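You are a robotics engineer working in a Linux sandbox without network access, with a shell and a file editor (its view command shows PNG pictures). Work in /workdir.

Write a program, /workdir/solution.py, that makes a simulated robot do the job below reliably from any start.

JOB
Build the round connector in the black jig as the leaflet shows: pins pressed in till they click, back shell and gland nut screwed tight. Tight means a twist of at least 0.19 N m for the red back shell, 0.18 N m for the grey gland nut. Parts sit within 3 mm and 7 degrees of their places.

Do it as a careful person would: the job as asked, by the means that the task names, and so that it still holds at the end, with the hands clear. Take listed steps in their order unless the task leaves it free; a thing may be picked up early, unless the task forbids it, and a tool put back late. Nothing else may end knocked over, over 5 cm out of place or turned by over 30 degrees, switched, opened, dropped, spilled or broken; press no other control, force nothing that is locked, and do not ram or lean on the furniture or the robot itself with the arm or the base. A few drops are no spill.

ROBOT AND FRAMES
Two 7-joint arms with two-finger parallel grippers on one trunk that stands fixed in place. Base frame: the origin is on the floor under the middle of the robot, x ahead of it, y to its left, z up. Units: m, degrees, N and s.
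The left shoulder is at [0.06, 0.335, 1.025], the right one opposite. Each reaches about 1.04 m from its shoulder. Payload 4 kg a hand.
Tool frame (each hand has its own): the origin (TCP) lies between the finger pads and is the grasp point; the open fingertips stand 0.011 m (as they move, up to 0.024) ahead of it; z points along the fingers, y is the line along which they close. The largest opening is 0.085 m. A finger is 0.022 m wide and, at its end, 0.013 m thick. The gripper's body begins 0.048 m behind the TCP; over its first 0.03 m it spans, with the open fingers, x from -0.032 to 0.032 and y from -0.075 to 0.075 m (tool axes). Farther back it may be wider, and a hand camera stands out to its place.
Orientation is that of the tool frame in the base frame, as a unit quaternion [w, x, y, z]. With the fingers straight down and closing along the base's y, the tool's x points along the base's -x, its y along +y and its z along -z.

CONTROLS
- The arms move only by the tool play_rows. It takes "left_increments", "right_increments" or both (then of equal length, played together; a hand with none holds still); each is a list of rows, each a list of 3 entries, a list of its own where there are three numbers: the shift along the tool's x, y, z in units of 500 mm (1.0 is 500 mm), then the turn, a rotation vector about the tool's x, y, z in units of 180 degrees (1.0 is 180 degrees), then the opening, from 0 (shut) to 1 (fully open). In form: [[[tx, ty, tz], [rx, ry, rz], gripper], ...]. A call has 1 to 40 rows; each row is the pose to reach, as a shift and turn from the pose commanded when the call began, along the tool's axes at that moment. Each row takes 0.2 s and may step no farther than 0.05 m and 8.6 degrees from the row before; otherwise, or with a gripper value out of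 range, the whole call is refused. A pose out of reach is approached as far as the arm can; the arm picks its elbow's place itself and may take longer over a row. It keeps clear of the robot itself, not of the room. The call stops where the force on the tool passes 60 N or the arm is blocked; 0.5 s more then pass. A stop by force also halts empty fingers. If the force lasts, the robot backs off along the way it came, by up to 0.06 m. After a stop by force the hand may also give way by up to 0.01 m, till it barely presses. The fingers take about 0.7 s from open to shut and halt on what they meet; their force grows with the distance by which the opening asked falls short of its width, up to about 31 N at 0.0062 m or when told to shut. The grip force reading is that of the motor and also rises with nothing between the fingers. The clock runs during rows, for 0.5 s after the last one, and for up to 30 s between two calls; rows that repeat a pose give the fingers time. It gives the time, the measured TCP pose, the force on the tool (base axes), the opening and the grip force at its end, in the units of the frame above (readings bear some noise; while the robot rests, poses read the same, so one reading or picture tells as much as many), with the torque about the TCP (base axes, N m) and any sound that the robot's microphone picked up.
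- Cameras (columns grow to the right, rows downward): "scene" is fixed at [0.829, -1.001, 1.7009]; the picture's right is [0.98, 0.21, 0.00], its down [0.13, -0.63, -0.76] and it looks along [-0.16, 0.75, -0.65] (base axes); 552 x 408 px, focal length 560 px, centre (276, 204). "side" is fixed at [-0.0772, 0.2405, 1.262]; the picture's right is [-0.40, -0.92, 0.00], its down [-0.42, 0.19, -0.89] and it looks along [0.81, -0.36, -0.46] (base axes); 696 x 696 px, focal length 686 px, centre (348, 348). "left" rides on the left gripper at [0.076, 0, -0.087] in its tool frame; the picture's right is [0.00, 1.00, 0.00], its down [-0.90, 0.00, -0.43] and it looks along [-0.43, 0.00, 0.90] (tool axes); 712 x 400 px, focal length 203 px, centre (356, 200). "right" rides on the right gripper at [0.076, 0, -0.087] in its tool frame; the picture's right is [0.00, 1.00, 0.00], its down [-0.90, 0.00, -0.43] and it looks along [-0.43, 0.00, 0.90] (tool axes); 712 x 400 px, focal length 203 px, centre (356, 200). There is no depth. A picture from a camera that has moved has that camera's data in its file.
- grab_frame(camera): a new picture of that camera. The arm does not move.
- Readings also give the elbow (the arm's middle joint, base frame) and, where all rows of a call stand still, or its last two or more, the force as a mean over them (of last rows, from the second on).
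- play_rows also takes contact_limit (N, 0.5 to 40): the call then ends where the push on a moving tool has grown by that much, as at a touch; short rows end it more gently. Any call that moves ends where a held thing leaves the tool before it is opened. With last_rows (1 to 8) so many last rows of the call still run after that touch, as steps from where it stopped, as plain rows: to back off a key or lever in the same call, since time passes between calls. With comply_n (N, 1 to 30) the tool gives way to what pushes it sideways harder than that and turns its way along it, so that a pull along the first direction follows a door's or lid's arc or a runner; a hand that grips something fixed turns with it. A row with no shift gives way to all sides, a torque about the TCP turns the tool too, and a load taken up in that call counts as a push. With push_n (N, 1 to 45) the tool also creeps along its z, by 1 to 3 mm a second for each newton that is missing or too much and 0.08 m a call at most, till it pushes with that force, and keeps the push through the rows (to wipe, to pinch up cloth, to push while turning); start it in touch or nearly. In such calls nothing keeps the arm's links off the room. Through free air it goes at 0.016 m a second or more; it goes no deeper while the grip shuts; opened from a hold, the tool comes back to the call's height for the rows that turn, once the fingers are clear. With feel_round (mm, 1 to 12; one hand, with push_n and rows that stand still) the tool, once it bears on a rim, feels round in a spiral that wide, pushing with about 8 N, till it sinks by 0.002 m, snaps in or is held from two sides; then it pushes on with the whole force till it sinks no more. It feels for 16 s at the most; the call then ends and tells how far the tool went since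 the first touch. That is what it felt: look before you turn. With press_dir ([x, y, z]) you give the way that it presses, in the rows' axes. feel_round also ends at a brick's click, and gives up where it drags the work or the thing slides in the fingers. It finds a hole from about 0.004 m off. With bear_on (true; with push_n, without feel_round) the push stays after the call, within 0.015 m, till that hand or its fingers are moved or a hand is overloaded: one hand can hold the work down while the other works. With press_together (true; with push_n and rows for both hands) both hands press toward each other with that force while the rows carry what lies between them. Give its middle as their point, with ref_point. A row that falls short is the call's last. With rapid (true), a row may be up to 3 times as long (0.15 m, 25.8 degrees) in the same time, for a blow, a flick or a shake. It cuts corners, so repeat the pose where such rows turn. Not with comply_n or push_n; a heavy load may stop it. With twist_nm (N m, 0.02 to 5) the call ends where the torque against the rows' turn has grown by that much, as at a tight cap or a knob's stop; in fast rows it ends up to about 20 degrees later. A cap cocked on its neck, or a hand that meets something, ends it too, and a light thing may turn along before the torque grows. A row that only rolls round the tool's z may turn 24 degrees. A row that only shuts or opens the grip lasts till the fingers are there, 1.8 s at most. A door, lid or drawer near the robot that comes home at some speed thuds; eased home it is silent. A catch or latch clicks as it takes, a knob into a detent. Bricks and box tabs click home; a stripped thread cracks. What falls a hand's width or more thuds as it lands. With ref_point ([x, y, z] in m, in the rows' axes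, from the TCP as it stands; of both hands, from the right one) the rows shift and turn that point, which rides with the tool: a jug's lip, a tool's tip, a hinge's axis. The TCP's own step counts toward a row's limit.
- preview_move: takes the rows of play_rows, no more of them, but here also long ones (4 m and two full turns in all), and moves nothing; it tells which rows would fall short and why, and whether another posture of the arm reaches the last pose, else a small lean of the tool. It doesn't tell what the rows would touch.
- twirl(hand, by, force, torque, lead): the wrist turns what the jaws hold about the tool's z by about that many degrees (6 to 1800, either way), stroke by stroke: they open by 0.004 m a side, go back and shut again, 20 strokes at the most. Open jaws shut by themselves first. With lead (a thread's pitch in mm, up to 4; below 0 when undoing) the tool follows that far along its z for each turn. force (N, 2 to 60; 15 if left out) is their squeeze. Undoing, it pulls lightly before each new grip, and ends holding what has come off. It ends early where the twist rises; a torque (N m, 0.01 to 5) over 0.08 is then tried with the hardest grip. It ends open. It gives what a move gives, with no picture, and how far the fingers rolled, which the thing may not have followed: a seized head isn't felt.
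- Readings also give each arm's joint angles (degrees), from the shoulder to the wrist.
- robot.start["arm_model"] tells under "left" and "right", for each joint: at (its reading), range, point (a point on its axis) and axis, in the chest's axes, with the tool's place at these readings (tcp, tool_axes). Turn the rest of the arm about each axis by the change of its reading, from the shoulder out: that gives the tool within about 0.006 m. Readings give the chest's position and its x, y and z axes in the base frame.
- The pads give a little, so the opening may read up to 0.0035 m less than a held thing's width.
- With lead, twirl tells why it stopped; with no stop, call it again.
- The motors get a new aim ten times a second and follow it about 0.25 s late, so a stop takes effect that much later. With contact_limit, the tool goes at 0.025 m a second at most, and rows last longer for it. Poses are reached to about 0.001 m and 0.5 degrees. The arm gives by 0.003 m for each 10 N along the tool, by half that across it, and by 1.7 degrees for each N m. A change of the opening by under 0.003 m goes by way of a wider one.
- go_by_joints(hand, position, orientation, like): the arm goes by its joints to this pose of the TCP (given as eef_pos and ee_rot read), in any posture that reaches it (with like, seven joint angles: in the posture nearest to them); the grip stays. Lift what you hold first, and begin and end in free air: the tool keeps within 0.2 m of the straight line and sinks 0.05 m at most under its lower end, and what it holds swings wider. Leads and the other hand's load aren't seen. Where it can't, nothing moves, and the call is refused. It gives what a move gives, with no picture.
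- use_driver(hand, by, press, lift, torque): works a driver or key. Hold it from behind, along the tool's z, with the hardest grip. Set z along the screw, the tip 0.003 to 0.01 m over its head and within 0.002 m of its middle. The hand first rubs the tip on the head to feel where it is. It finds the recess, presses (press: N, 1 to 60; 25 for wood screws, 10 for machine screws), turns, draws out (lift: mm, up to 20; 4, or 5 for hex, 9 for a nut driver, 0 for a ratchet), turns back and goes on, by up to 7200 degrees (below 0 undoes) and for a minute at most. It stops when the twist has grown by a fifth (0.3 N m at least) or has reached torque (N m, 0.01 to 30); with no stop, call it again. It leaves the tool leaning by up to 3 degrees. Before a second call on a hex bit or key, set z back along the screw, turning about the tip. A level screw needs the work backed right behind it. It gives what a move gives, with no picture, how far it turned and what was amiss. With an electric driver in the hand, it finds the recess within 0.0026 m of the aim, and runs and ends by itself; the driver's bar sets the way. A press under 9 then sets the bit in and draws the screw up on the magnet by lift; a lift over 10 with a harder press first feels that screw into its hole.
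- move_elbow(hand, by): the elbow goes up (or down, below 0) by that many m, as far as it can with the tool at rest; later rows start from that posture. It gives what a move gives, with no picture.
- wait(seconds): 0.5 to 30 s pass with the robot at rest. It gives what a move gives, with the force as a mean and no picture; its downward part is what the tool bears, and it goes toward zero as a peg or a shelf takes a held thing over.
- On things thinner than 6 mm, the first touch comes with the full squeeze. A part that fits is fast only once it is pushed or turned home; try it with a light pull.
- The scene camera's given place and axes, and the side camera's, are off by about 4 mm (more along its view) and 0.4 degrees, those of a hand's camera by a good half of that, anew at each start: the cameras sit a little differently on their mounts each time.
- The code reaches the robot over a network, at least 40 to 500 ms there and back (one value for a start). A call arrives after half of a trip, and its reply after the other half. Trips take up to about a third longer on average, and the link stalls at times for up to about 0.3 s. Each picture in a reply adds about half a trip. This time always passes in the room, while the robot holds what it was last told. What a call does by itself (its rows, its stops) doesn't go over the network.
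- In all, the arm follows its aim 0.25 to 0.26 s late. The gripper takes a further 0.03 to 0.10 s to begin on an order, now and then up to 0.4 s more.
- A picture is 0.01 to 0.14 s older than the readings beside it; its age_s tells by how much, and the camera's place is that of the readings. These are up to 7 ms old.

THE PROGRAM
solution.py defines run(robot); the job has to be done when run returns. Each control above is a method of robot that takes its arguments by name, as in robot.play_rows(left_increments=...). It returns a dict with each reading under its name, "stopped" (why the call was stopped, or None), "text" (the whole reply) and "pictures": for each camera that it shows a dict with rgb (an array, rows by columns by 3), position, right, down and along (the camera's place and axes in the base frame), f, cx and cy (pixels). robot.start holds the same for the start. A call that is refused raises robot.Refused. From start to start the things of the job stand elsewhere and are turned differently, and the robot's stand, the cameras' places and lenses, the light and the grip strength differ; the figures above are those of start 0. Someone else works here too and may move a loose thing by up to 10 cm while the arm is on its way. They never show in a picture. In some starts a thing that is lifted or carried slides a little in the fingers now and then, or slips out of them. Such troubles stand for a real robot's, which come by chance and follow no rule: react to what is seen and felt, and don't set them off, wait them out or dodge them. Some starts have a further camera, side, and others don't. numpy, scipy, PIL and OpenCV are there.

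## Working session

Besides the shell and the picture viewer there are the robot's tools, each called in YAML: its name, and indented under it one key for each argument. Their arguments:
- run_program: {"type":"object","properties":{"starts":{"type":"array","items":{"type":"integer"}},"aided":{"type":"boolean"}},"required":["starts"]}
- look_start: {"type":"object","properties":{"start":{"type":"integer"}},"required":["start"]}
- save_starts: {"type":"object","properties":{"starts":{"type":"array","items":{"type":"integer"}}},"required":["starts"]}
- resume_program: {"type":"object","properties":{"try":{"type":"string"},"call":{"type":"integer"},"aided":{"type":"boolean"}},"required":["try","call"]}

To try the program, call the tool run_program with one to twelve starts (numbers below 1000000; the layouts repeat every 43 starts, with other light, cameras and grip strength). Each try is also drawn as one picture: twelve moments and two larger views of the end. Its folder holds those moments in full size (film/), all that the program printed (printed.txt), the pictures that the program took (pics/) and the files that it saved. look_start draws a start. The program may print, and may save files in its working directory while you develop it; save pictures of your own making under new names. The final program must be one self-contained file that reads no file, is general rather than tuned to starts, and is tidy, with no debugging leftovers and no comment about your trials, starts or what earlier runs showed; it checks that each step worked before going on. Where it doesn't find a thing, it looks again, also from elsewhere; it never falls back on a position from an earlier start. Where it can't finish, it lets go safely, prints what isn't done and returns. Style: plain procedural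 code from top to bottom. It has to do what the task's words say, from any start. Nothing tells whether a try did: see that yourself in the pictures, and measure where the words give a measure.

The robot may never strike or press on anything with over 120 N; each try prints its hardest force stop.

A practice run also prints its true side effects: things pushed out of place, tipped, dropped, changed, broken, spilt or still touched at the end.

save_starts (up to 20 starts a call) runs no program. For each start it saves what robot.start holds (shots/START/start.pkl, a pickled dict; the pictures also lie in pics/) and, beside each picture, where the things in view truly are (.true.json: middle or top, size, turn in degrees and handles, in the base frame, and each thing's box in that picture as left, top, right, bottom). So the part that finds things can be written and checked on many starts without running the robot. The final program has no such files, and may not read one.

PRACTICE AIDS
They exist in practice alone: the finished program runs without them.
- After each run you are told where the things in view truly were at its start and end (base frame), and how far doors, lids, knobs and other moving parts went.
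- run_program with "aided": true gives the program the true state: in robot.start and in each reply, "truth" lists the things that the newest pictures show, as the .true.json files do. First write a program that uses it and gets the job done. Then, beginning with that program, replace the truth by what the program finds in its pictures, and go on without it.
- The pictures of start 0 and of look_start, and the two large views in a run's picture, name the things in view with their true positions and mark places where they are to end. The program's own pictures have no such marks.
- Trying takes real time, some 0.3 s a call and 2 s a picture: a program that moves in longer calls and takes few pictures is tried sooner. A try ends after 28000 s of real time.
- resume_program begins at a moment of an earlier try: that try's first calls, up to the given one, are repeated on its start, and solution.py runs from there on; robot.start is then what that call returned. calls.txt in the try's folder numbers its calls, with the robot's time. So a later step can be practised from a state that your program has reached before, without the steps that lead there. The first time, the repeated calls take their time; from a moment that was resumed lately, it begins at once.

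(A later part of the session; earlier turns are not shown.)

View /workdir/runs/045_start3446/film.png

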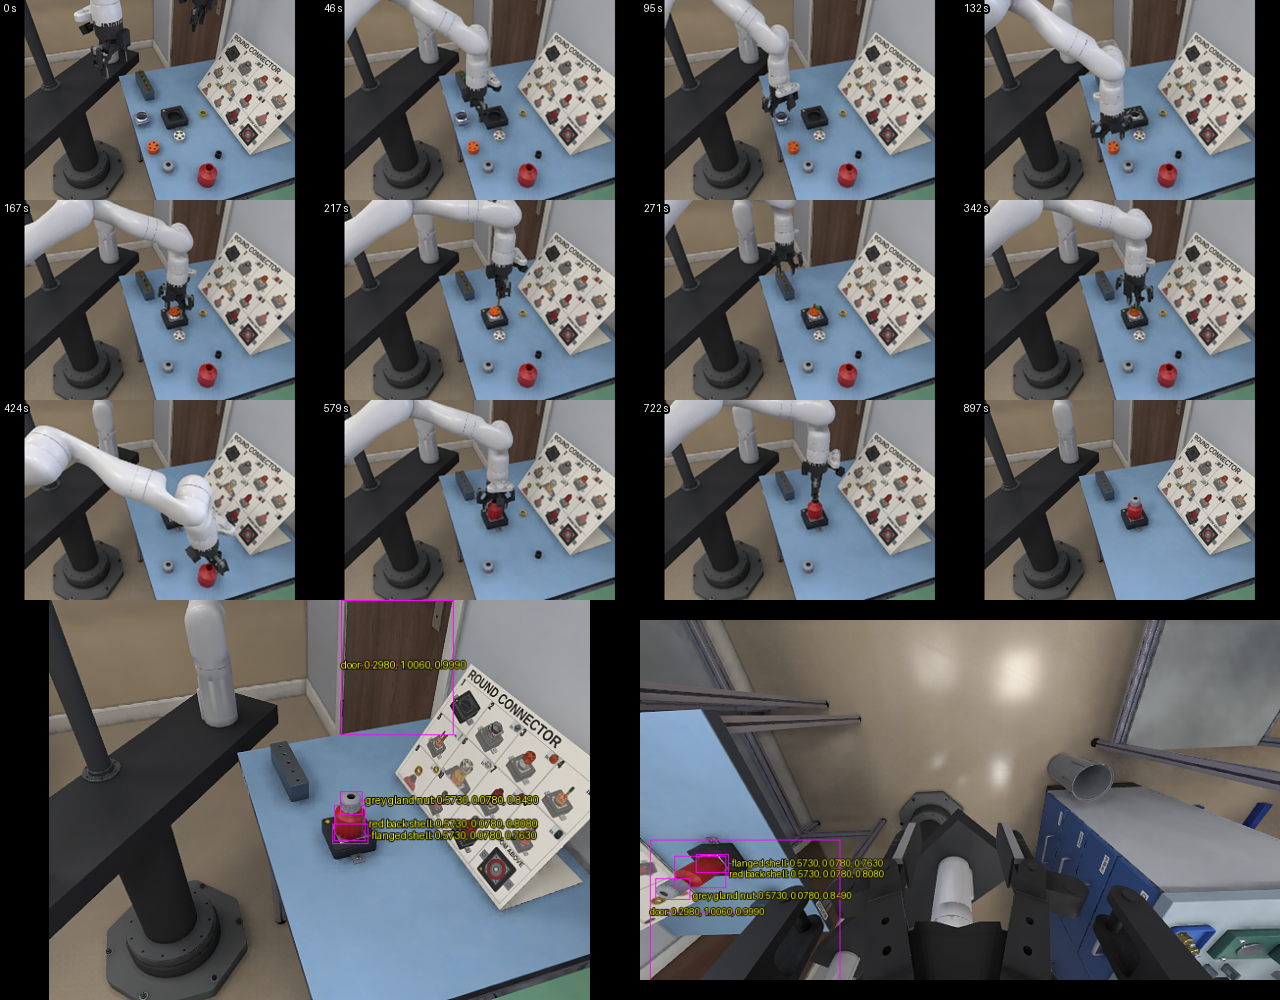

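run_program:
  starts: [3456,3457,3458,3459,3460,3461,3462,3464,3465]
  aided: false

```text
start 3456: the program ran to its end; ended at 913 s after 361 calls; force stops 0; side effects: none; picture: runs/046_start3456/film.png
truly, at the start (base frame, m): flanged shell middle [0.699, -0.115, 0.759], turned 56.0 degrees; orange insert middle [0.515, 0.251, 0.753], turned -12.0 degrees; white pin spacer middle [0.513, -0.026, 0.746], turned -156.0 degrees; black rubber seal middle [0.459, 0.099, 0.751], turned -19.0 degrees; yellow clamp ring middle [0.945, -0.109, 0.746], turned 128.0 degrees; green earth pin middle [0.521, 0.143, 0.777], turned -46.0 degrees; brass pin middle [0.474, 0.192, 0.778], turned -46.0 degrees; brass pin middle [0.498, 0.168, 0.778], turned -46.0 degrees; brass pin middle [0.545, 0.118, 0.778], turned -46.0 degrees; brass pin middle [0.569, 0.094, 0.778], turned -46.0 degrees; red back shell middle [0.821, -0.11, 0.778], turned -68.0 degrees; grey gland nut middle [0.737, 0.071, 0.753], turned 125.0 degrees; pin rack middle [0.521, 0.143, 0.765], turned -46.0 degrees; leaflet middle [0.776, 0.254, 0.873], turned -48.0 degrees
truly, at the end (base frame, m): flanged shell middle [0.643, 0.007, 0.763], turned -44.0 degrees; orange insert middle [0.644, 0.008, 0.783], turned -45.0 degrees; white pin spacer middle [0.643, 0.007, 0.802], turned -117.0 degrees; black rubber seal middle [0.643, 0.007, 0.845], turned -17.0 degrees; yellow clamp ring middle [0.643, 0.007, 0.852], turned 174.0 degrees; green earth pin middle [0.653, 0.017, 0.783], turned -91.0 degrees; brass pin middle [0.656, 0.001, 0.785], turned -33.0 degrees; brass pin middle [0.641, -0.007, 0.785], turned -53.0 degrees; brass pin middle [0.629, 0.005, 0.785], turned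 -48.0 degrees; brass pin middle [0.637, 0.02, 0.785], turned -32.0 degrees; red back shell middle [0.643, 0.007, 0.808], turned -142.0 degrees; grey gland nut middle [0.643, 0.007, 0.849], turned 122.0 degrees; door middle [0.369, 0.935, 0.999], turned to 0.0 degrees (shut 0.0, open 100.0)
truly, parts that move: door turns from 0 (shut) to 100 (open) degrees: 0 at the start, 0 to 0 on the way, 0 at the end
The connector is built.

start 3457: the program ran to its end; ended at 1065 s after 393 calls; force stops 0; side effects: none; picture: runs/046_start3457/film.png
truly, at the start (base frame, m): flanged shell middle [0.558, -0.056, 0.759], turned 31.0 degrees; orange insert middle [0.462, 0.111, 0.753], turned 48.0 degrees; white pin spacer middle [0.773, -0.264, 0.746], turned 127.0 degrees; black rubber seal middle [0.789, -0.052, 0.751], turned -91.0 degrees; yellow clamp ring middle [0.759, 0.051, 0.746], turned -106.0 degrees; green earth pin middle [0.648, 0.133, 0.777], turned -45.0 degrees; brass pin middle [0.6, 0.181, 0.778], turned -45.0 degrees; brass pin middle [0.624, 0.157, 0.778], turned -45.0 degrees; brass pin middle [0.672, 0.109, 0.778], turned -45.0 degrees; brass pin middle [0.696, 0.085, 0.778], turned -45.0 degrees; red back shell middle [0.703, -0.136, 0.778], turned 43.0 degrees; grey gland nut middle [0.872, -0.118, 0.753], turned -53.0 degrees; pin rack middle [0.648, 0.133, 0.765], turned -45.0 degrees; leaflet middle [0.829, 0.237, 0.873], turned -48.0 degrees
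truly, at the end (base frame, m): flanged shell middle [0.643, 0.007, 0.763], turned -44.0 degrees; orange insert middle [0.645, 0.008, 0.783], turned -44.0 degrees; white pin spacer middle [0.644, 0.008, 0.802], turned 172.0 degrees; black rubber seal middle [0.644, 0.007, 0.845], turned -105.0 degrees; yellow clamp ring middle [0.644, 0.007, 0.852], turned -105.0 degrees; green earth pin middle [0.654, 0.018, 0.783], turned -90.0 degrees; brass pin middle [0.657, 0.001, 0.785], turned -43.0 degrees; brass pin middle [0.642, -0.007, 0.785], turned -51.0 degrees; brass pin middle [0.629, 0.005, 0.785], turned -43.0 degrees; brass pin middle [0.637, 0.02, 0.785], turned -54.0 degrees; red back shell middle [0.643, 0.007, 0.808], turned 90.0 degrees; grey gland nut middle [0.643, 0.007, 0.849], turned -155.0 degrees; door lever middle [0.573, 0.731, 1.021], turned to -0.0 degrees (shut 0.0, open 40.0); door middle [0.369, 0.935, 0.999], turned to 0.0 degrees (shut 0.0, open 100.0)
truly, parts that move: door lever turns from 0 (shut) to 40 (open) degrees: -0 at the start, -0 to -0 on the way, -0 at the end; door turns from 0 (shut) to 100 (open) degrees: 0 at the start, 0 to 0 on the way, 0 at the end
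The connector is built.

start 3458: the program ran to its end; ended at 827 s after 327 calls; force stops 0; side effects: none; picture: runs/046_start3458/film.png
truly, at the start (base frame, m): flanged shell middle [0.426, 0.036, 0.759], turned -66.0 degrees; orange insert middle [0.352, 0.108, 0.753], turned 178.0 degrees; white pin spacer middle [0.721, 0.002, 0.746], turned 50.0 degrees; black rubber seal middle [0.502, 0.003, 0.751], turned -32.0 degrees; yellow clamp ring middle [0.623, -0.216, 0.746], turned -38.0 degrees; green earth pin middle [0.598, 0.1, 0.777], turned -34.0 degrees; brass pin middle [0.541, 0.138, 0.778], turned -34.0 degrees; brass pin middle [0.57, 0.119, 0.778], turned -34.0 degrees; brass pin middle [0.626, 0.081, 0.778], turned -34.0 degrees; brass pin middle [0.654, 0.062, 0.778], turned -34.0 degrees; red back shell middle [0.734, -0.177, 0.778], turned -142.0 degrees; grey gland nut middle [0.602, -0.123, 0.753], turned -91.0 degrees; pin rack middle [0.598, 0.1, 0.765], turned -34.0 degrees; leaflet middle [0.855, 0.111, 0.873], turned -44.0 degrees
truly, at the end (base frame, m): flanged shell middle [0.608, -0.028, 0.763], turned -44.0 degrees; orange insert middle [0.609, -0.027, 0.783], turned -44.0 degrees; white pin spacer middle [0.608, -0.028, 0.802], turned 28.0 degrees; black rubber seal middle [0.608, -0.028, 0.845], turned -46.0 degrees; yellow clamp ring middle [0.608, -0.028, 0.852], turned -21.0 degrees; green earth pin middle [0.618, -0.018, 0.783], turned -96.0 degrees; brass pin middle [0.621, -0.035, 0.785], turned -54.0 degrees; brass pin middle [0.606, -0.043, 0.785], turned -66.0 degrees; brass pin middle [0.594, -0.031, 0.785], turned -30.0 degrees; brass pin middle [0.601, -0.015, 0.785], turned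 -90.0 degrees; red back shell middle [0.608, -0.028, 0.808], turned -126.0 degrees; grey gland nut middle [0.608, -0.028, 0.849], turned -100.0 degrees; door lever middle [0.538, 0.695, 1.021], turned to -0.0 degrees (shut 0.0, open 40.0); door middle [0.334, 0.899, 0.999], turned to 0.0 degrees (shut 0.0, open 100.0)
truly, parts that move: door lever turns from 0 (shut) to 40 (open) degrees: -0 at the start, -0 to -0 on the way, -0 at the end; door turns from 0 (shut) to 100 (open) degrees: 0 at the start, 0 to 0 on the way, 0 at the end
The connector is built.

start 3459: the program ran to its end; ended at 1081 s after 373 calls; force stops 0; side effects: none; picture: runs/046_start3459/film.png
truly, at the start (base frame, m): flanged shell middle [0.372, 0.178, 0.759], turned -64.0 degrees; orange insert middle [0.587, 0.397, 0.753], turned -56.0 degrees; white pin spacer middle [0.431, 0.103, 0.746], turned 119.0 degrees; black rubber seal middle [0.813, -0.001, 0.751], turned -76.0 degrees; yellow clamp ring middle [0.769, -0.149, 0.746], turned -115.0 degrees; green earth pin middle [0.52, 0.223, 0.777], turned -36.0 degrees; brass pin middle [0.465, 0.262, 0.778], turned -36.0 degrees; brass pin middle [0.493, 0.243, 0.778], turned -36.0 degrees; brass pin middle [0.548, 0.203, 0.778], turned -36.0 degrees; brass pin middle [0.575, 0.183, 0.778], turned -36.0 degrees; red back shell middle [0.694, 0.083, 0.778], turned 63.0 degrees; grey gland nut middle [0.653, -0.196, 0.753], turned 108.0 degrees; pin rack middle [0.52, 0.223, 0.765], turned -36.0 degrees
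truly, at the end (base frame, m): flanged shell middle [0.608, 0.042, 0.763], turned -44.0 degrees; orange insert middle [0.609, 0.044, 0.783], turned -45.0 degrees; white pin spacer middle [0.608, 0.043, 0.802], turned 99.0 degrees; black rubber seal middle [0.608, 0.043, 0.845], turned -83.0 degrees; yellow clamp ring middle [0.607, 0.043, 0.852], turned -143.0 degrees; green earth pin middle [0.619, 0.053, 0.783], turned 6.0 degrees; brass pin middle [0.621, 0.036, 0.785], turned -41.0 degrees; brass pin middle [0.606, 0.028, 0.785], turned -71.0 degrees; brass pin middle [0.594, 0.04, 0.785], turned -55.0 degrees; brass pin middle [0.602, 0.055, 0.785], turned -69.0 degrees; red back shell middle [0.608, 0.042, 0.808], turned 65.0 degrees; grey gland nut middle [0.608, 0.042, 0.849], turned 75.0 degrees; door lever middle [0.538, 0.766, 1.021], turned to -0.0 degrees (shut 0.0, open 40.0); door middle [0.334, 0.97, 0.999], turned to 0.0 degrees (shut 0.0, open 100.0)
truly, parts that move: door lever turns from 0 (shut) to 40 (open) degrees: -0 at the start, -0 to -0 on the way, -0 at the end; door turns from 0 (shut) to 100 (open) degrees: 0 at the start, 0 to 0 on the way, 0 at the end
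Trying again: the arm was stopped on its way: stopped in row 11 (left hand): the held thing left the tool; the commanded pose is now the measured one
The connector is built.

start 3460: the program ran to its end; ended at 943 s after 343 calls; force stops 0; side effects: none; picture: runs/046_start3460/film.png
truly, at the start (base frame, m): flanged shell middle [0.782, -0.087, 0.759], turned 111.0 degrees; orange insert middle [0.473, 0.197, 0.753], turned -120.0 degrees; white pin spacer middle [0.788, -0.261, 0.746], turned -50.0 degrees; black rubber seal middle [0.662, -0.24, 0.751], turned -105.0 degrees; yellow clamp ring middle [0.702, -0.175, 0.746], turned 12.0 degrees; green earth pin middle [0.503, 0.017, 0.777], turned -57.0 degrees; brass pin middle [0.466, 0.074, 0.778], turned -57.0 degrees; brass pin middle [0.485, 0.045, 0.778], turned -57.0 degrees; brass pin middle [0.522, -0.012, 0.778], turned -57.0 degrees; brass pin middle [0.54, -0.04, 0.778], turned -57.0 degrees; red back shell middle [0.703, 0.006, 0.778], turned 102.0 degrees; grey gland nut middle [0.603, -0.21, 0.753], turned -116.0 degrees; pin rack middle [0.503, 0.017, 0.765], turned -57.0 degrees
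truly, at the end (base frame, m): flanged shell middle [0.643, -0.064, 0.763], turned -44.0 degrees; orange insert middle [0.645, -0.063, 0.783], turned -44.0 degrees; white pin spacer middle [0.644, -0.064, 0.802], turned -44.0 degrees; black rubber seal middle [0.644, -0.064, 0.845], turned -91.0 degrees; yellow clamp ring middle [0.644, -0.064, 0.852], turned 28.0 degrees; green earth pin middle [0.654, -0.053, 0.783], turned -102.0 degrees; brass pin middle [0.657, -0.07, 0.785], turned -101.0 degrees; brass pin middle [0.642, -0.078, 0.785], turned -74.0 degrees; brass pin middle [0.63, -0.066, 0.785], turned -55.0 degrees; brass pin middle [0.637, -0.051, 0.785], turned -44.0 degrees; red back shell middle [0.643, -0.064, 0.808], turned 105.0 degrees; grey gland nut middle [0.643, -0.064, 0.849], turned -127.0 degrees; door middle [0.369, 0.864, 0.999], turned to 0.0 degrees (shut 0.0, open 100.0)
truly, parts that move: door turns from 0 (shut) to 100 (open) degrees: 0 at the start, 0 to 0 on the way, 0 at the end
The connector is built.

start 3461: the program ran to its end; ended at 902 s after 349 calls; force stops 0; side effects: none; picture: runs/046_start3461/film.png
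truly, at the start (base frame, m): flanged shell middle [0.525, 0.098, 0.759], turned -39.0 degrees; orange insert middle [0.295, -0.207, 0.753], turned 153.0 degrees; white pin spacer middle [0.459, -0.294, 0.746], turned -72.0 degrees; black rubber seal middle [0.472, -0.073, 0.751], turned 34.0 degrees; yellow clamp ring middle [0.325, -0.271, 0.746], turned -161.0 degrees; green earth pin middle [0.384, 0.047, 0.777], turned -83.0 degrees; brass pin middle [0.375, 0.115, 0.778], turned -83.0 degrees; brass pin middle [0.38, 0.081, 0.778], turned -83.0 degrees; brass pin middle [0.388, 0.014, 0.778], turned -83.0 degrees; brass pin middle [0.392, -0.02, 0.778], turned -83.0 degrees; red back shell middle [0.336, -0.379, 0.778], turned 55.0 degrees; grey gland nut middle [0.457, -0.455, 0.753], turned 177.0 degrees; leaflet middle [0.642, -0.203, 0.873], turned -99.0 degrees; pin rack middle [0.384, 0.047, 0.765], turned -83.0 degrees
truly, at the end (base frame, m): flanged shell middle [0.41, -0.15, 0.763], turned -89.0 degrees; orange insert middle [0.411, -0.15, 0.783], turned -87.0 degrees; white pin spacer middle [0.41, -0.15, 0.802], turned -15.0 degrees; black rubber seal middle [0.41, -0.15, 0.845], turned 31.0 degrees; yellow clamp ring middle [0.411, -0.15, 0.852], turned -149.0 degrees; green earth pin middle [0.424, -0.149, 0.783], turned -63.0 degrees; brass pin middle [0.415, -0.164, 0.785], turned -107.0 degrees; brass pin middle [0.399, -0.159, 0.785], turned -120.0 degrees; brass pin middle [0.398, -0.142, 0.785], turned -47.0 degrees; brass pin middle [0.414, -0.136, 0.785], turned -119.0 degrees; red back shell middle [0.41, -0.15, 0.808], turned 87.0 degrees; grey gland nut middle [0.41, -0.15, 0.849], turned -168.0 degrees; orange top plate middle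 [0.474, -0.78, 0.758], turned -90.0 degrees; black stripper plate middle [0.55, -0.78, 0.756], turned -90.0 degrees
Trying again: the arm was stopped on its way: stopped in row 11 (right hand): the held thing left the tool; the commanded pose is now the measured one
The connector is built.

start 3462: the program ran to its end; ended at 960 s after 326 calls; force stops 0; side effects: none; picture: runs/046_start3462/film.png
truly, at the start (base frame, m): flanged shell middle [0.529, -0.176, 0.759], turned -27.0 degrees; orange insert middle [0.409, -0.015, 0.753], turned 0.0 degrees; white pin spacer middle [0.925, -0.196, 0.746], turned 11.0 degrees; black rubber seal middle [0.492, -0.048, 0.751], turned 121.0 degrees; yellow clamp ring middle [0.738, -0.086, 0.746], turned 54.0 degrees; green earth pin middle [0.548, 0.037, 0.777], turned -58.0 degrees; brass pin middle [0.512, 0.095, 0.778], turned -58.0 degrees; brass pin middle [0.53, 0.066, 0.778], turned -58.0 degrees; brass pin middle [0.566, 0.008, 0.778], turned -58.0 degrees; brass pin middle [0.584, -0.021, 0.778], turned -58.0 degrees; red back shell middle [0.769, -0.279, 0.778], turned -84.0 degrees; grey gland nut middle [0.643, -0.267, 0.753], turned 149.0 degrees; pin rack middle [0.548, 0.037, 0.765], turned -58.0 degrees
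truly, at the end (base frame, m): flanged shell middle [0.643, -0.134, 0.763], turned -44.0 degrees; orange insert middle [0.644, -0.133, 0.783], turned -43.0 degrees; white pin spacer middle [0.643, -0.134, 0.802], turned 29.0 degrees; black rubber seal middle [0.644, -0.134, 0.845], turned 107.0 degrees; yellow clamp ring middle [0.644, -0.134, 0.852], turned 52.0 degrees; green earth pin middle [0.653, -0.123, 0.783], turned -85.0 degrees; brass pin middle [0.657, -0.14, 0.785], turned -99.0 degrees; brass pin middle [0.642, -0.148, 0.785], turned -74.0 degrees; brass pin middle [0.629, -0.137, 0.785], turned -70.0 degrees; brass pin middle [0.636, -0.121, 0.785], turned -55.0 degrees; red back shell middle [0.643, -0.134, 0.808], turned -67.0 degrees; grey gland nut middle [0.643, -0.134, 0.849], turned 140.0 degrees; door middle [0.369, 0.793, 0.999], turned to 0.0 degrees (shut 0.0, open 100.0); door lever middle [0.573, 0.589, 1.021], turned to -0.0 degrees (shut 0.0, open 40.0)
truly, parts that move: door turns from 0 (shut) to 100 (open) degrees: 0 at the start, 0 to 0 on the way, 0 at the end; door lever turns from 0 (shut) to 40 (open) degrees: -0 at the start, -0 to -0 on the way, -0 at the end
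The connector is built.

start 3464: the program ran to its end; ended at 865 s after 339 calls; force stops 0; side effects: none; picture: runs/046_start3464/film.png
truly, at the start (base frame, m): flanged shell middle [0.439, 0.07, 0.759], turned 89.0 degrees; orange insert middle [0.464, -0.042, 0.753], turned -72.0 degrees; white pin spacer middle [0.511, -0.109, 0.746], turned -155.0 degrees; black rubber seal middle [0.687, -0.05, 0.751], turned 119.0 degrees; yellow clamp ring middle [0.712, -0.213, 0.746], turned -98.0 degrees; green earth pin middle [0.423, 0.213, 0.777], turned -44.0 degrees; brass pin middle [0.375, 0.26, 0.778], turned -44.0 degrees; brass pin middle [0.399, 0.236, 0.778], turned -44.0 degrees; brass pin middle [0.448, 0.189, 0.778], turned -44.0 degrees; brass pin middle [0.472, 0.165, 0.778], turned -44.0 degrees; red back shell middle [0.63, -0.097, 0.778], turned 109.0 degrees; grey gland nut middle [0.565, -0.16, 0.753], turned 54.0 degrees; pin rack middle [0.423, 0.213, 0.765], turned -44.0 degrees; leaflet middle [0.735, 0.214, 0.873], turned -55.0 degrees; door lever middle [0.503, 0.731, 1.021], turned to -0.0 degrees (shut 0.0, open 40.0)
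truly, at the end (base frame, m): flanged shell middle [0.573, 0.007, 0.763], turned -44.0 degrees; orange insert middle [0.574, 0.009, 0.783], turned -44.0 degrees; white pin spacer middle [0.573, 0.008, 0.802], turned 172.0 degrees; black rubber seal middle [0.573, 0.007, 0.845], turned 138.0 degrees; yellow clamp ring middle [0.573, 0.008, 0.852], turned -67.0 degrees; green earth pin middle [0.583, 0.018, 0.783], turned -81.0 degrees; brass pin middle [0.586, 0.001, 0.785], turned -64.0 degrees; brass pin middle [0.571, -0.007, 0.785], turned -68.0 degrees; brass pin middle [0.558, 0.005, 0.785], turned -73.0 degrees; brass pin middle [0.566, 0.02, 0.785], turned -57.0 degrees; red back shell middle [0.573, 0.007, 0.808], turned 125.0 degrees; grey gland nut middle [0.573, 0.007, 0.849], turned 49.0 degrees; door lever middle [0.503, 0.731, 1.021], turned to -0.0 degrees (shut 0.0, open 40.0); door middle [0.298, 0.935, 0.999], turned to 0.0 degrees (shut 0.0, open 100.0)
truly, parts that move: door lever turns from 0 (shut) to 40 (open) degrees: -0 at the start, -0 to -0 on the way, -0 at the end; door turns from 0 (shut) to 100 (open) degrees: 0 at the start, 0 to 0 on the way, 0 at the end
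The connector is built.

start 3465: the program ran to its end; ended at 1024 s after 393 calls; force stops 0; side effects: none; picture: runs/046_start3465/film.png
truly, at the start (base frame, m): flanged shell middle [0.641, 0.31, 0.759], turned 83.0 degrees; orange insert middle [0.462, -0.002, 0.753], turned 156.0 degrees; white pin spacer middle [0.873, -0.318, 0.746], turned 94.0 degrees; black rubber seal middle [0.609, -0.137, 0.751], turned -152.0 degrees; yellow clamp ring middle [0.584, -0.083, 0.746], turned 16.0 degrees; green earth pin middle [0.537, 0.07, 0.777], turned -48.0 degrees; brass pin middle [0.492, 0.121, 0.778], turned -48.0 degrees; brass pin middle [0.515, 0.095, 0.778], turned -48.0 degrees; brass pin middle [0.56, 0.045, 0.778], turned -48.0 degrees; brass pin middle [0.583, 0.02, 0.778], turned -48.0 degrees; red back shell middle [0.818, -0.241, 0.778], turned 57.0 degrees; grey gland nut middle [0.807, -0.03, 0.753], turned 95.0 degrees; pin rack middle [0.537, 0.07, 0.765], turned -48.0 degrees
truly, at the end (base frame, m): flanged shell middle [0.679, -0.028, 0.763], turned -44.0 degrees; orange insert middle [0.68, -0.027, 0.783], turned -44.0 degrees; white pin spacer middle [0.679, -0.029, 0.802], turned 100.0 degrees; black rubber seal middle [0.679, -0.028, 0.845], turned -138.0 degrees; yellow clamp ring middle [0.68, -0.028, 0.852], turned 12.0 degrees; green earth pin middle [0.689, -0.018, 0.783], turned -97.0 degrees; brass pin middle [0.692, -0.035, 0.785], turned -121.0 degrees; brass pin middle [0.677, -0.043, 0.785], turned -67.0 degrees; brass pin middle [0.665, -0.031, 0.785], turned -85.0 degrees; brass pin middle [0.673, -0.016, 0.785], turned -51.0 degrees; red back shell middle [0.679, -0.028, 0.808],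 turned 70.0 degrees; grey gland nut middle [0.679, -0.028, 0.849], turned 119.0 degrees; door middle [0.404, 0.899, 0.999], turned to 0.0 degrees (shut 0.0, open 100.0)
truly, parts that move: door turns from 0 (shut) to 100 (open) degrees: 0 at the start, 0 to 0 on the way, 0 at the end
Trying again: the arm was stopped on its way: stopped in row 20 (right hand): the held thing left the tool; the commanded pose is now the measured one
The connector is built.
```

run_program:
  starts: [3466,3467,3468,3469,3471,3472,3475,3476,3478,3479]
  aided: false

```text
start 3466: the program ran to its end; ended at 940 s after 388 calls; force stops 0; side effects: none; picture: runs/047_start3466/film.png
truly, at the start (base frame, m): flanged shell middle [0.463, 0.343, 0.759], turned -67.0 degrees; orange insert middle [0.578, 0.203, 0.753], turned -128.0 degrees; white pin spacer middle [0.702, -0.093, 0.746], turned 85.0 degrees; black rubber seal middle [0.765, -0.129, 0.751], turned 133.0 degrees; yellow clamp ring middle [0.526, 0.065, 0.746], turned 15.0 degrees; green earth pin middle [0.44, 0.206, 0.777], turned -32.0 degrees; brass pin middle [0.383, 0.242, 0.778], turned -32.0 degrees; brass pin middle [0.412, 0.224, 0.778], turned -32.0 degrees; brass pin middle [0.469, 0.189, 0.778], turned -32.0 degrees; brass pin middle [0.498, 0.171, 0.778], turned -32.0 degrees; red back shell middle [0.772, 0.003, 0.778], turned 130.0 degrees; grey gland nut middle [0.581, -0.006, 0.753], turned -36.0 degrees; pin rack middle [0.44, 0.206, 0.765], turned -32.0 degrees; leaflet middle [0.737, 0.345, 0.873], turned -38.0 degrees; door lever middle [0.538, 0.837, 1.021], turned to -0.0 degrees (shut 0.0, open 40.0)
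truly, at the end (base frame, m): flanged shell middle [0.608, 0.113, 0.763], turned -44.0 degrees; orange insert middle [0.609, 0.114, 0.783], turned -45.0 degrees; white pin spacer middle [0.608, 0.113, 0.802], turned 27.0 degrees; black rubber seal middle [0.608, 0.113, 0.845], turned 119.0 degrees; yellow clamp ring middle [0.607, 0.112, 0.852], turned 30.0 degrees; green earth pin middle [0.618, 0.123, 0.783], turned -2.0 degrees; brass pin middle [0.621, 0.106, 0.785], turned -35.0 degrees; brass pin middle [0.606, 0.099, 0.785], turned -48.0 degrees; brass pin middle [0.594, 0.111, 0.785], turned -37.0 degrees; brass pin middle [0.601, 0.126, 0.785], turned -51.0 degrees; red back shell middle [0.608, 0.113, 0.808], turned 99.0 degrees; grey gland nut middle [0.608, 0.113, 0.849], turned -44.0 degrees; door lever middle [0.538, 0.837, 1.021], turned to -0.0 degrees (shut 0.0, open 40.0)
truly, parts that move: door lever turns from 0 (shut) to 40 (open) degrees: -0 at the start, -0 to -0 on the way, -0 at the end
The connector is built.

start 3467: the program ran to its end; ended at 971 s after 343 calls; force stops 0; side effects: none; picture: runs/047_start3467/film.png
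truly, at the start (base frame, m): flanged shell middle [0.532, -0.188, 0.759], turned 34.0 degrees; orange insert middle [0.421, 0.005, 0.753], turned 33.0 degrees; white pin spacer middle [0.641, -0.252, 0.746], turned -4.0 degrees; black rubber seal middle [0.671, -0.112, 0.751], turned 152.0 degrees; yellow clamp ring middle [0.682, 0.023, 0.746], turned -69.0 degrees; green earth pin middle [0.439, 0.123, 0.777], turned -63.0 degrees; brass pin middle [0.409, 0.184, 0.778], turned -63.0 degrees; brass pin middle [0.424, 0.153, 0.778], turned -63.0 degrees; brass pin middle [0.454, 0.092, 0.778], turned -63.0 degrees; brass pin middle [0.47, 0.062, 0.778], turned -63.0 degrees; red back shell middle [0.778, -0.156, 0.778], turned 96.0 degrees; grey gland nut middle [0.733, -0.245, 0.753], turned 140.0 degrees; pin rack middle [0.439, 0.123, 0.765], turned -63.0 degrees; leaflet middle [0.807, 0.106, 0.873], turned -43.0 degrees
truly, at the end (base frame, m): flanged shell middle [0.573, -0.064, 0.763], turned -44.0 degrees; orange insert middle [0.574, -0.062, 0.783], turned -43.0 degrees; white pin spacer middle [0.573, -0.063, 0.802], turned 29.0 degrees; black rubber seal middle [0.573, -0.063, 0.845], turned -142.0 degrees; yellow clamp ring middle [0.573, -0.063, 0.852], turned -58.0 degrees; green earth pin middle [0.583, -0.053, 0.783], turned -104.0 degrees; brass pin middle [0.586, -0.069, 0.785], turned -44.0 degrees; brass pin middle [0.571, -0.078, 0.785], turned -57.0 degrees; brass pin middle [0.559, -0.066, 0.785], turned -74.0 degrees; brass pin middle [0.566, -0.051, 0.785], turned -86.0 degrees; red back shell middle [0.573, -0.064, 0.808], turned 111.0 degrees; grey gland nut middle [0.573, -0.064, 0.849], turned 128.0 degrees; door lever middle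 [0.503, 0.66, 1.021], turned to -0.0 degrees (shut 0.0, open 40.0); door middle [0.298, 0.864, 0.999], turned to 0.0 degrees (shut 0.0, open 100.0)
truly, parts that move: door lever turns from 0 (shut) to 40 (open) degrees: -0 at the start, -0 to -0 on the way, -0 at the end; door turns from 0 (shut) to 100 (open) degrees: 0 at the start, 0 to 0 on the way, 0 at the end
The connector is built.

start 3468: the program ran to its end; ended at 825 s after 316 calls; force stops 0; side effects: none; picture: runs/047_start3468/film.png
truly, at the start (base frame, m): flanged shell middle [0.475, 0.011, 0.759], turned -178.0 degrees; orange insert middle [0.442, -0.094, 0.753], turned 171.0 degrees; white pin spacer middle [0.616, -0.242, 0.746], turned 81.0 degrees; black rubber seal middle [0.669, -0.094, 0.751], turned 14.0 degrees; yellow clamp ring middle [0.728, -0.152, 0.746], turned 48.0 degrees; green earth pin middle [0.502, 0.126, 0.777], turned -38.0 degrees; brass pin middle [0.449, 0.168, 0.778], turned -38.0 degrees; brass pin middle [0.476, 0.147, 0.778], turned -38.0 degrees; brass pin middle [0.529, 0.106, 0.778], turned -38.0 degrees; brass pin middle [0.556, 0.085, 0.778], turned -38.0 degrees; red back shell middle [0.693, -0.282, 0.778], turned -129.0 degrees; grey gland nut middle [0.495, -0.158, 0.753], turned 28.0 degrees; pin rack middle [0.502, 0.126, 0.765], turned -38.0 degrees; leaflet middle [0.744, 0.133, 0.873], turned -40.0 degrees
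truly, at the end (base frame, m): flanged shell middle [0.573, -0.064, 0.763], turned -44.0 degrees; orange insert middle [0.574, -0.062, 0.783], turned -43.0 degrees; white pin spacer middle [0.573, -0.064, 0.802], turned 101.0 degrees; black rubber seal middle [0.573, -0.064, 0.845], turned 14.0 degrees; yellow clamp ring middle [0.573, -0.064, 0.852], turned 67.0 degrees; green earth pin middle [0.583, -0.053, 0.783], turned -93.0 degrees; brass pin middle [0.586, -0.07, 0.785], turned -19.0 degrees; brass pin middle [0.571, -0.078, 0.785], turned -65.0 degrees; brass pin middle [0.558, -0.066, 0.785], turned -64.0 degrees; brass pin middle [0.566, -0.051, 0.785], turned -44.0 degrees; red back shell middle [0.573, -0.064, 0.808], turned -113.0 degrees; grey gland nut middle [0.573, -0.064, 0.849], turned 4.0 degrees; door middle [0.298, 0.864, 0.999], turned to 0.0 degrees (shut 0.0, open 100.0)
truly, parts that move: door turns from 0 (shut) to 100 (open) degrees: 0 at the start, 0 to 0 on the way, 0 at the end
The connector is built.

start 3469: the program ran to its end; ended at 949 s after 352 calls; force stops 0; side effects: none; picture: runs/047_start3469/film.png
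truly, at the start (base frame, m): flanged shell middle [0.426, 0.013, 0.759], turned -125.0 degrees; orange insert middle [0.37, 0.075, 0.753], turned 180.0 degrees; white pin spacer middle [0.675, -0.237, 0.746], turned 25.0 degrees; black rubber seal middle [0.677, 0.067, 0.751], turned 6.0 degrees; yellow clamp ring middle [0.492, -0.062, 0.746], turned -93.0 degrees; green earth pin middle [0.49, 0.2, 0.777], turned -62.0 degrees; brass pin middle [0.458, 0.26, 0.778], turned -62.0 degrees; brass pin middle [0.474, 0.23, 0.778], turned -62.0 degrees; brass pin middle [0.506, 0.17, 0.778], turned -62.0 degrees; brass pin middle [0.522, 0.14, 0.778], turned -62.0 degrees; red back shell middle [0.59, -0.128, 0.778], turned 66.0 degrees; grey gland nut middle [0.743, -0.131, 0.753], turned -170.0 degrees; pin rack middle [0.49, 0.2, 0.765], turned -62.0 degrees; leaflet middle [0.754, 0.227, 0.873], turned -40.0 degrees
truly, at the end (base frame, m): flanged shell middle [0.573, 0.007, 0.763], turned -44.0 degrees; orange insert middle [0.574, 0.008, 0.783], turned -44.0 degrees; white pin spacer middle [0.573, 0.007, 0.802], turned 28.0 degrees; black rubber seal middle [0.572, 0.007, 0.845], turned -8.0 degrees; yellow clamp ring middle [0.573, 0.007, 0.852], turned -77.0 degrees; green earth pin middle [0.583, 0.017, 0.783], turned -94.0 degrees; brass pin middle [0.586, 0.001, 0.785], turned -80.0 degrees; brass pin middle [0.571, -0.007, 0.785], turned -95.0 degrees; brass pin middle [0.558, 0.005, 0.785], turned -50.0 degrees; brass pin middle [0.566, 0.02, 0.785], turned -63.0 degrees; red back shell middle [0.573, 0.007, 0.808], turned 83.0 degrees; grey gland nut middle [0.573, 0.007, 0.849], turned 145.0 degrees; door middle [0.298, 0.935, 0.999], turned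 to 0.0 degrees (shut 0.0, open 100.0)
truly, parts that move: door turns from 0 (shut) to 100 (open) degrees: 0 at the start, 0 to 0 on the way, 0 at the end
The connector is built.

start 3471: the program ran to its end; ended at 892 s after 329 calls; force stops 0; side effects: none; picture: runs/047_start3471/film.png
truly, at the start (base frame, m): flanged shell middle [0.401, 0.026, 0.759], turned 135.0 degrees; orange insert middle [0.388, 0.143, 0.753], turned -101.0 degrees; white pin spacer middle [0.686, -0.249, 0.746], turned -9.0 degrees; black rubber seal middle [0.669, -0.176, 0.751], turned -147.0 degrees; yellow clamp ring middle [0.838, -0.17, 0.746], turned 148.0 degrees; green earth pin middle [0.465, 0.225, 0.777], turned -66.0 degrees; brass pin middle [0.437, 0.287, 0.778], turned -66.0 degrees; brass pin middle [0.451, 0.256, 0.778], turned -66.0 degrees; brass pin middle [0.479, 0.194, 0.778], turned -66.0 degrees; brass pin middle [0.492, 0.163, 0.778], turned -66.0 degrees; red back shell middle [0.583, -0.12, 0.778], turned 36.0 degrees; grey gland nut middle [0.849, -0.062, 0.753], turned -141.0 degrees; pin rack middle [0.465, 0.225, 0.765], turned -66.0 degrees; leaflet middle [0.748, 0.236, 0.873], turned -42.0 degrees
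truly, at the end (base frame, m): flanged shell middle [0.573, 0.007, 0.763], turned -44.0 degrees; orange insert middle [0.574, 0.009, 0.783], turned -43.0 degrees; white pin spacer middle [0.573, 0.008, 0.802], turned 29.0 degrees; black rubber seal middle [0.573, 0.008, 0.845], turned -132.0 degrees; yellow clamp ring middle [0.573, 0.008, 0.852], turned 165.0 degrees; green earth pin middle [0.583, 0.018, 0.783], turned -96.0 degrees; brass pin middle [0.586, 0.002, 0.785], turned -142.0 degrees; brass pin middle [0.571, -0.007, 0.785], turned -65.0 degrees; brass pin middle [0.558, 0.005, 0.785], turned -96.0 degrees; brass pin middle [0.566, 0.02, 0.785], turned -80.0 degrees; red back shell middle [0.573, 0.007, 0.808], turned 52.0 degrees; grey gland nut middle [0.573, 0.007, 0.849], turned -107.0 degrees; door middle [0.298, 0.935, 0.999], turned to 0.0 degrees (shut 0.0, open 100.0)
truly, parts that move: door turns from 0 (shut) to 100 (open) degrees: 0 at the start, 0 to 0 on the way, 0 at the end
The connector is built.

start 3472: the program ran to its end; ended at 1135 s after 408 calls; force stops 0; side effects: none; picture: runs/047_start3472/film.png
truly, at the start (base frame, m): flanged shell middle [0.668, -0.187, 0.759], turned -107.0 degrees; orange insert middle [0.349, 0.072, 0.753], turned 146.0 degrees; white pin spacer middle [0.643, 0.042, 0.746], turned 19.0 degrees; black rubber seal middle [0.765, -0.164, 0.751], turned -157.0 degrees; yellow clamp ring middle [0.931, -0.202, 0.746], turned 150.0 degrees; green earth pin middle [0.478, -0.014, 0.777], turned -22.0 degrees; brass pin middle [0.415, 0.011, 0.778], turned -22.0 degrees; brass pin middle [0.446, -0.001, 0.778], turned -22.0 degrees; brass pin middle [0.51, -0.026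, 0.778], turned -22.0 degrees; brass pin middle [0.541, -0.039, 0.778], turned -22.0 degrees; red back shell middle [0.85, -0.242, 0.778], turned 122.0 degrees; grey gland nut middle [0.865, -0.138, 0.753], turned 161.0 degrees; pin rack middle [0.478, -0.014, 0.765], turned -22.0 degrees; leaflet middle [0.882, 0.071, 0.873], turned -44.0 degrees
truly, at the end (base frame, m): flanged shell middle [0.643, -0.064, 0.763], turned -45.0 degrees; orange insert middle [0.645, -0.062, 0.783], turned -44.0 degrees; white pin spacer middle [0.644, -0.064, 0.802], turned 29.0 degrees; black rubber seal middle [0.644, -0.063, 0.845], turned -134.0 degrees; yellow clamp ring middle [0.644, -0.063, 0.852], turned -145.0 degrees; green earth pin middle [0.654, -0.053, 0.783], turned 6.0 degrees; brass pin middle [0.657, -0.07, 0.785], turned 17.0 degrees; brass pin middle [0.642, -0.078, 0.785], turned 24.0 degrees; brass pin middle [0.629, -0.066, 0.785], turned -55.0 degrees; brass pin middle [0.637, -0.051, 0.785], turned -37.0 degrees; red back shell middle [0.643, -0.064, 0.808], turned 139.0 degrees; grey gland nut middle [0.643, -0.064, 0.849], turned 164.0 degrees; door middle [0.369, 0.864, 0.999], turned to 0.0 degrees (shut 0.0, open 100.0)
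truly, parts that move: door turns from 0 (shut) to 100 (open) degrees: 0 at the start, 0 to 0 on the way, 0 at the end
The connector is built.

start 3475: the program ran to its end; ended at 913 s after 391 calls; force stops 0; side effects: none; picture: runs/047_start3475/film.png
truly, at the start (base frame, m): flanged shell middle [0.729, -0.017, 0.759], turned -104.0 degrees; orange insert middle [0.485, 0.019, 0.753], turned 119.0 degrees; white pin spacer middle [0.553, -0.025, 0.746], turned -6.0 degrees; black rubber seal middle [0.682, -0.07, 0.751], turned 135.0 degrees; yellow clamp ring middle [0.771, -0.228, 0.746], turned 46.0 degrees; green earth pin middle [0.429, 0.16, 0.777], turned -39.0 degrees; brass pin middle [0.376, 0.203, 0.778], turned -39.0 degrees; brass pin middle [0.402, 0.182, 0.778], turned -39.0 degrees; brass pin middle [0.455, 0.139, 0.778], turned -39.0 degrees; brass pin middle [0.482, 0.117, 0.778], turned -39.0 degrees; red back shell middle [0.902, -0.031, 0.778], turned 103.0 degrees; grey gland nut middle [0.809, -0.127, 0.753], turned -113.0 degrees; leaflet middle [0.735, 0.297, 0.873], turned -49.0 degrees; pin rack middle [0.429, 0.16, 0.765], turned -39.0 degrees
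truly, at the end (base frame, m): flanged shell middle [0.608, 0.042, 0.763], turned -44.0 degrees; orange insert middle [0.609, 0.044, 0.783], turned -45.0 degrees; white pin spacer middle [0.608, 0.043, 0.802], turned 27.0 degrees; black rubber seal middle [0.608, 0.043, 0.845], turned 153.0 degrees; yellow clamp ring middle [0.608, 0.043, 0.852], turned 77.0 degrees; green earth pin middle [0.618, 0.053, 0.783], turned 9.0 degrees; brass pin middle [0.621, 0.036, 0.785], turned -64.0 degrees; brass pin middle [0.606, 0.028, 0.785], turned -65.0 degrees; brass pin middle [0.594, 0.041, 0.785], turned -67.0 degrees; brass pin middle [0.601, 0.056, 0.785], turned -47.0 degrees; red back shell middle [0.608, 0.042, 0.808], turned 165.0 degrees; grey gland nut middle [0.608, 0.042, 0.849], turned -124.0 degrees; door lever middle [0.538, 0.766, 1.021], turned to -0.0 degrees (shut 0.0, open 40.0); door middle [0.334, 0.97, 0.999], turned to 0.0 degrees (shut 0.0, open 100.0)
truly, parts that move: door lever turns from 0 (shut) to 40 (open) degrees: -0 at the start, -0 to -0 on the way, -0 at the end; door turns from 0 (shut) to 100 (open) degrees: 0 at the start, 0 to 0 on the way, 0 at the end
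The connector is built.

start 3476: the program ran to its end; ended at 923 s after 379 calls; force stops 0; side effects: none; picture: runs/047_start3476/film.png
truly, at the start (base frame, m): flanged shell middle [0.376, 0.099, 0.759], turned -153.0 degrees; orange insert middle [0.302, 0.233, 0.753], turned 61.0 degrees; white pin spacer middle [0.618, -0.087, 0.746], turned -147.0 degrees; black rubber seal middle [0.742, 0.079, 0.751], turned 76.0 degrees; yellow clamp ring middle [0.506, 0.012, 0.746], turned 76.0 degrees; green earth pin middle [0.456, 0.227, 0.777], turned -53.0 degrees; brass pin middle [0.415, 0.281, 0.778], turned -53.0 degrees; brass pin middle [0.435, 0.254, 0.778], turned -53.0 degrees; brass pin middle [0.476, 0.2, 0.778], turned -53.0 degrees; brass pin middle [0.496, 0.173, 0.778], turned -53.0 degrees; red back shell middle [0.782, -0.137, 0.778], turned 172.0 degrees; grey gland nut middle [0.684, -0.201, 0.753], turned -108.0 degrees; pin rack middle [0.456, 0.227, 0.765], turned -53.0 degrees; leaflet middle [0.746, 0.292, 0.873], turned -49.0 degrees
truly, at the end (base frame, m): flanged shell middle [0.573, 0.078, 0.763], turned -45.0 degrees; orange insert middle [0.574, 0.079, 0.783], turned -45.0 degrees; white pin spacer middle [0.572, 0.078, 0.802], turned -116.0 degrees; black rubber seal middle [0.573, 0.078, 0.845], turned 93.0 degrees; yellow clamp ring middle [0.573, 0.078, 0.852], turned 77.0 degrees; green earth pin middle [0.583, 0.089, 0.783], turned -93.0 degrees; brass pin middle [0.585, 0.072, 0.785], turned -13.0 degrees; brass pin middle [0.57, 0.064, 0.785], turned -63.0 degrees; brass pin middle [0.558, 0.076, 0.785], turned -72.0 degrees; brass pin middle [0.566, 0.091, 0.785], turned -27.0 degrees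; red back shell middle [0.573, 0.078, 0.808], turned -172.0 degrees; grey gland nut middle [0.573, 0.078, 0.849], turned -94.0 degrees; door lever middle [0.502, 0.801, 1.021], turned to -0.0 degrees (shut 0.0, open 40.0); door middle [0.298, 1.006, 0.999], turned to 0.0 degrees (shut 0.0, open 100.0)
truly, parts that move: door lever turns from 0 (shut) to 40 (open) degrees: -0 at the start, -0 to -0 on the way, -0 at the end; door turns from 0 (shut) to 100 (open) degrees: 0 at the start, 0 to 0 on the way, 0 at the end
Trying again: the brass 1 slipped out of the fingers
The connector is built.

start 3478: the program ran to its end; ended at 1368 s after 463 calls; force stops 0; side effects: none; picture: runs/047_start3478/film.png
truly, at the start (base frame, m): flanged shell middle [0.456, 0.131, 0.759], turned 20.0 degrees; orange insert middle [0.374, 0.235, 0.753], turned 145.0 degrees; white pin spacer middle [0.855, -0.196, 0.746], turned -140.0 degrees; black rubber seal middle [0.764, -0.208, 0.751], turned 90.0 degrees; yellow clamp ring middle [0.785, 0.017, 0.746], turned 148.0 degrees; green earth pin middle [0.585, 0.221, 0.777], turned -77.0 degrees; brass pin middle [0.569, 0.288, 0.778], turned -77.0 degrees; brass pin middle [0.577, 0.254, 0.778], turned -77.0 degrees; brass pin middle [0.592, 0.188, 0.778], turned -77.0 degrees; brass pin middle [0.6, 0.155, 0.778], turned -77.0 degrees; red back shell middle [0.832, -0.051, 0.778], turned -116.0 degrees; grey gland nut middle [0.709, -0.103, 0.753], turned -87.0 degrees; pin rack middle [0.585, 0.221, 0.765], turned -77.0 degrees
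truly, at the end (base frame, m): flanged shell middle [0.679, 0.042, 0.763], turned -44.0 degrees; orange insert middle [0.68, 0.044, 0.783], turned -45.0 degrees; white pin spacer middle [0.679, 0.043, 0.802], turned -117.0 degrees; black rubber seal middle [0.679, 0.042, 0.845], turned 118.0 degrees; yellow clamp ring middle [0.679, 0.042, 0.852], turned 135.0 degrees; brass pin middle [0.672, 0.056, 0.785], turned -89.0 degrees; red back shell middle [0.679, 0.042, 0.808], turned -160.0 degrees; grey gland nut middle [0.679, 0.042, 0.849], turned -94.0 degrees; door lever middle [0.609, 0.766, 1.021], turned to -0.0 degrees (shut 0.0, open 40.0); door middle [0.404, 0.97, 0.999], turned to 0.0 degrees (shut 0.0, open 100.0)
truly, parts that move: door lever turns from 0 (shut) to 40 (open) degrees: -0 at the start, -0 to -0 on the way, -0 at the end; door turns from 0 (shut) to 100 (open) degrees: 0 at the start, 0 to 0 on the way, 0 at the end
Trying again: the arm was stopped on its way: stopped in row 18 (left hand): the held thing left the tool; the commanded pose is now the measured one
Trying again: the arm was stopped on its way: stopped in row 12 (left hand): the held thing left the tool; the commanded pose is now the measured one
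Trying again: the spacer slipped out of the fingers
Trying again: the arm was stopped on its way: stopped in row 22 (left hand): the held thing left the tool; the commanded pose is now the measured one
The connector is built.

start 3479: the program ran to its end; ended at 944 s after 374 calls; force stops 0; side effects: none; picture: runs/047_start3479/film.png
truly, at the start (base frame, m): flanged shell middle [0.451, 0.071, 0.759], turned -19.0 degrees; orange insert middle [0.466, 0.187, 0.753], turned -25.0 degrees; white pin spacer middle [0.708, -0.103, 0.746], turned -13.0 degrees; black rubber seal middle [0.71, 0.066, 0.751], turned -6.0 degrees; yellow clamp ring middle [0.754, -0.156, 0.746], turned 52.0 degrees; green earth pin middle [0.571, 0.217, 0.777], turned -45.0 degrees; brass pin middle [0.523, 0.265, 0.778], turned -45.0 degrees; brass pin middle [0.547, 0.241, 0.778], turned -45.0 degrees; brass pin middle [0.594, 0.193, 0.778], turned -45.0 degrees; brass pin middle [0.618, 0.168, 0.778], turned -45.0 degrees; red back shell middle [0.964, -0.075, 0.778], turned 44.0 degrees; grey gland nut middle [0.527, 0.026, 0.753], turned 38.0 degrees; pin rack middle [0.571, 0.217, 0.765], turned -45.0 degrees; leaflet middle [0.772, 0.247, 0.873], turned -39.0 degrees; door lever middle [0.573, 0.731, 1.021], turned to -0.0 degrees (shut 0.0, open 40.0)
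truly, at the end (base frame, m): flanged shell middle [0.644, 0.007, 0.763], turned -44.0 degrees; orange insert middle [0.645, 0.008, 0.783], turned -44.0 degrees; white pin spacer middle [0.644, 0.007, 0.802], turned -44.0 degrees; black rubber seal middle [0.644, 0.008, 0.845], turned 6.0 degrees; yellow clamp ring middle [0.643, 0.007, 0.852], turned 7.0 degrees; green earth pin middle [0.654, 0.018, 0.783], turned 0.0 degrees; brass pin middle [0.657, 0.001, 0.785], turned -15.0 degrees; brass pin middle [0.642, -0.007, 0.785], turned -75.0 degrees; brass pin middle [0.629, 0.005, 0.785], turned -52.0 degrees; brass pin middle [0.637, 0.02, 0.785], turned -108.0 degrees; red back shell middle [0.644, 0.007, 0.808], turned -17.0 degrees; grey gland nut middle [0.644, 0.007, 0.849], turned 14.0 degrees; door lever middle [0.573, 0.731, 1.021], turned to -0.0 degrees (shut 0.0, open 40.0); door middle [0.369, 0.935, 0.999], turned to 0.0 degrees (shut 0.0, open 100.0)
truly, parts that move: door lever turns from 0 (shut) to 40 (open) degrees: -0 at the start, -0 to -0 on the way, -0 at the end; door turns from 0 (shut) to 100 (open) degrees: 0 at the start, 0 to 0 on the way, 0 at the end
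The connector is built.
```

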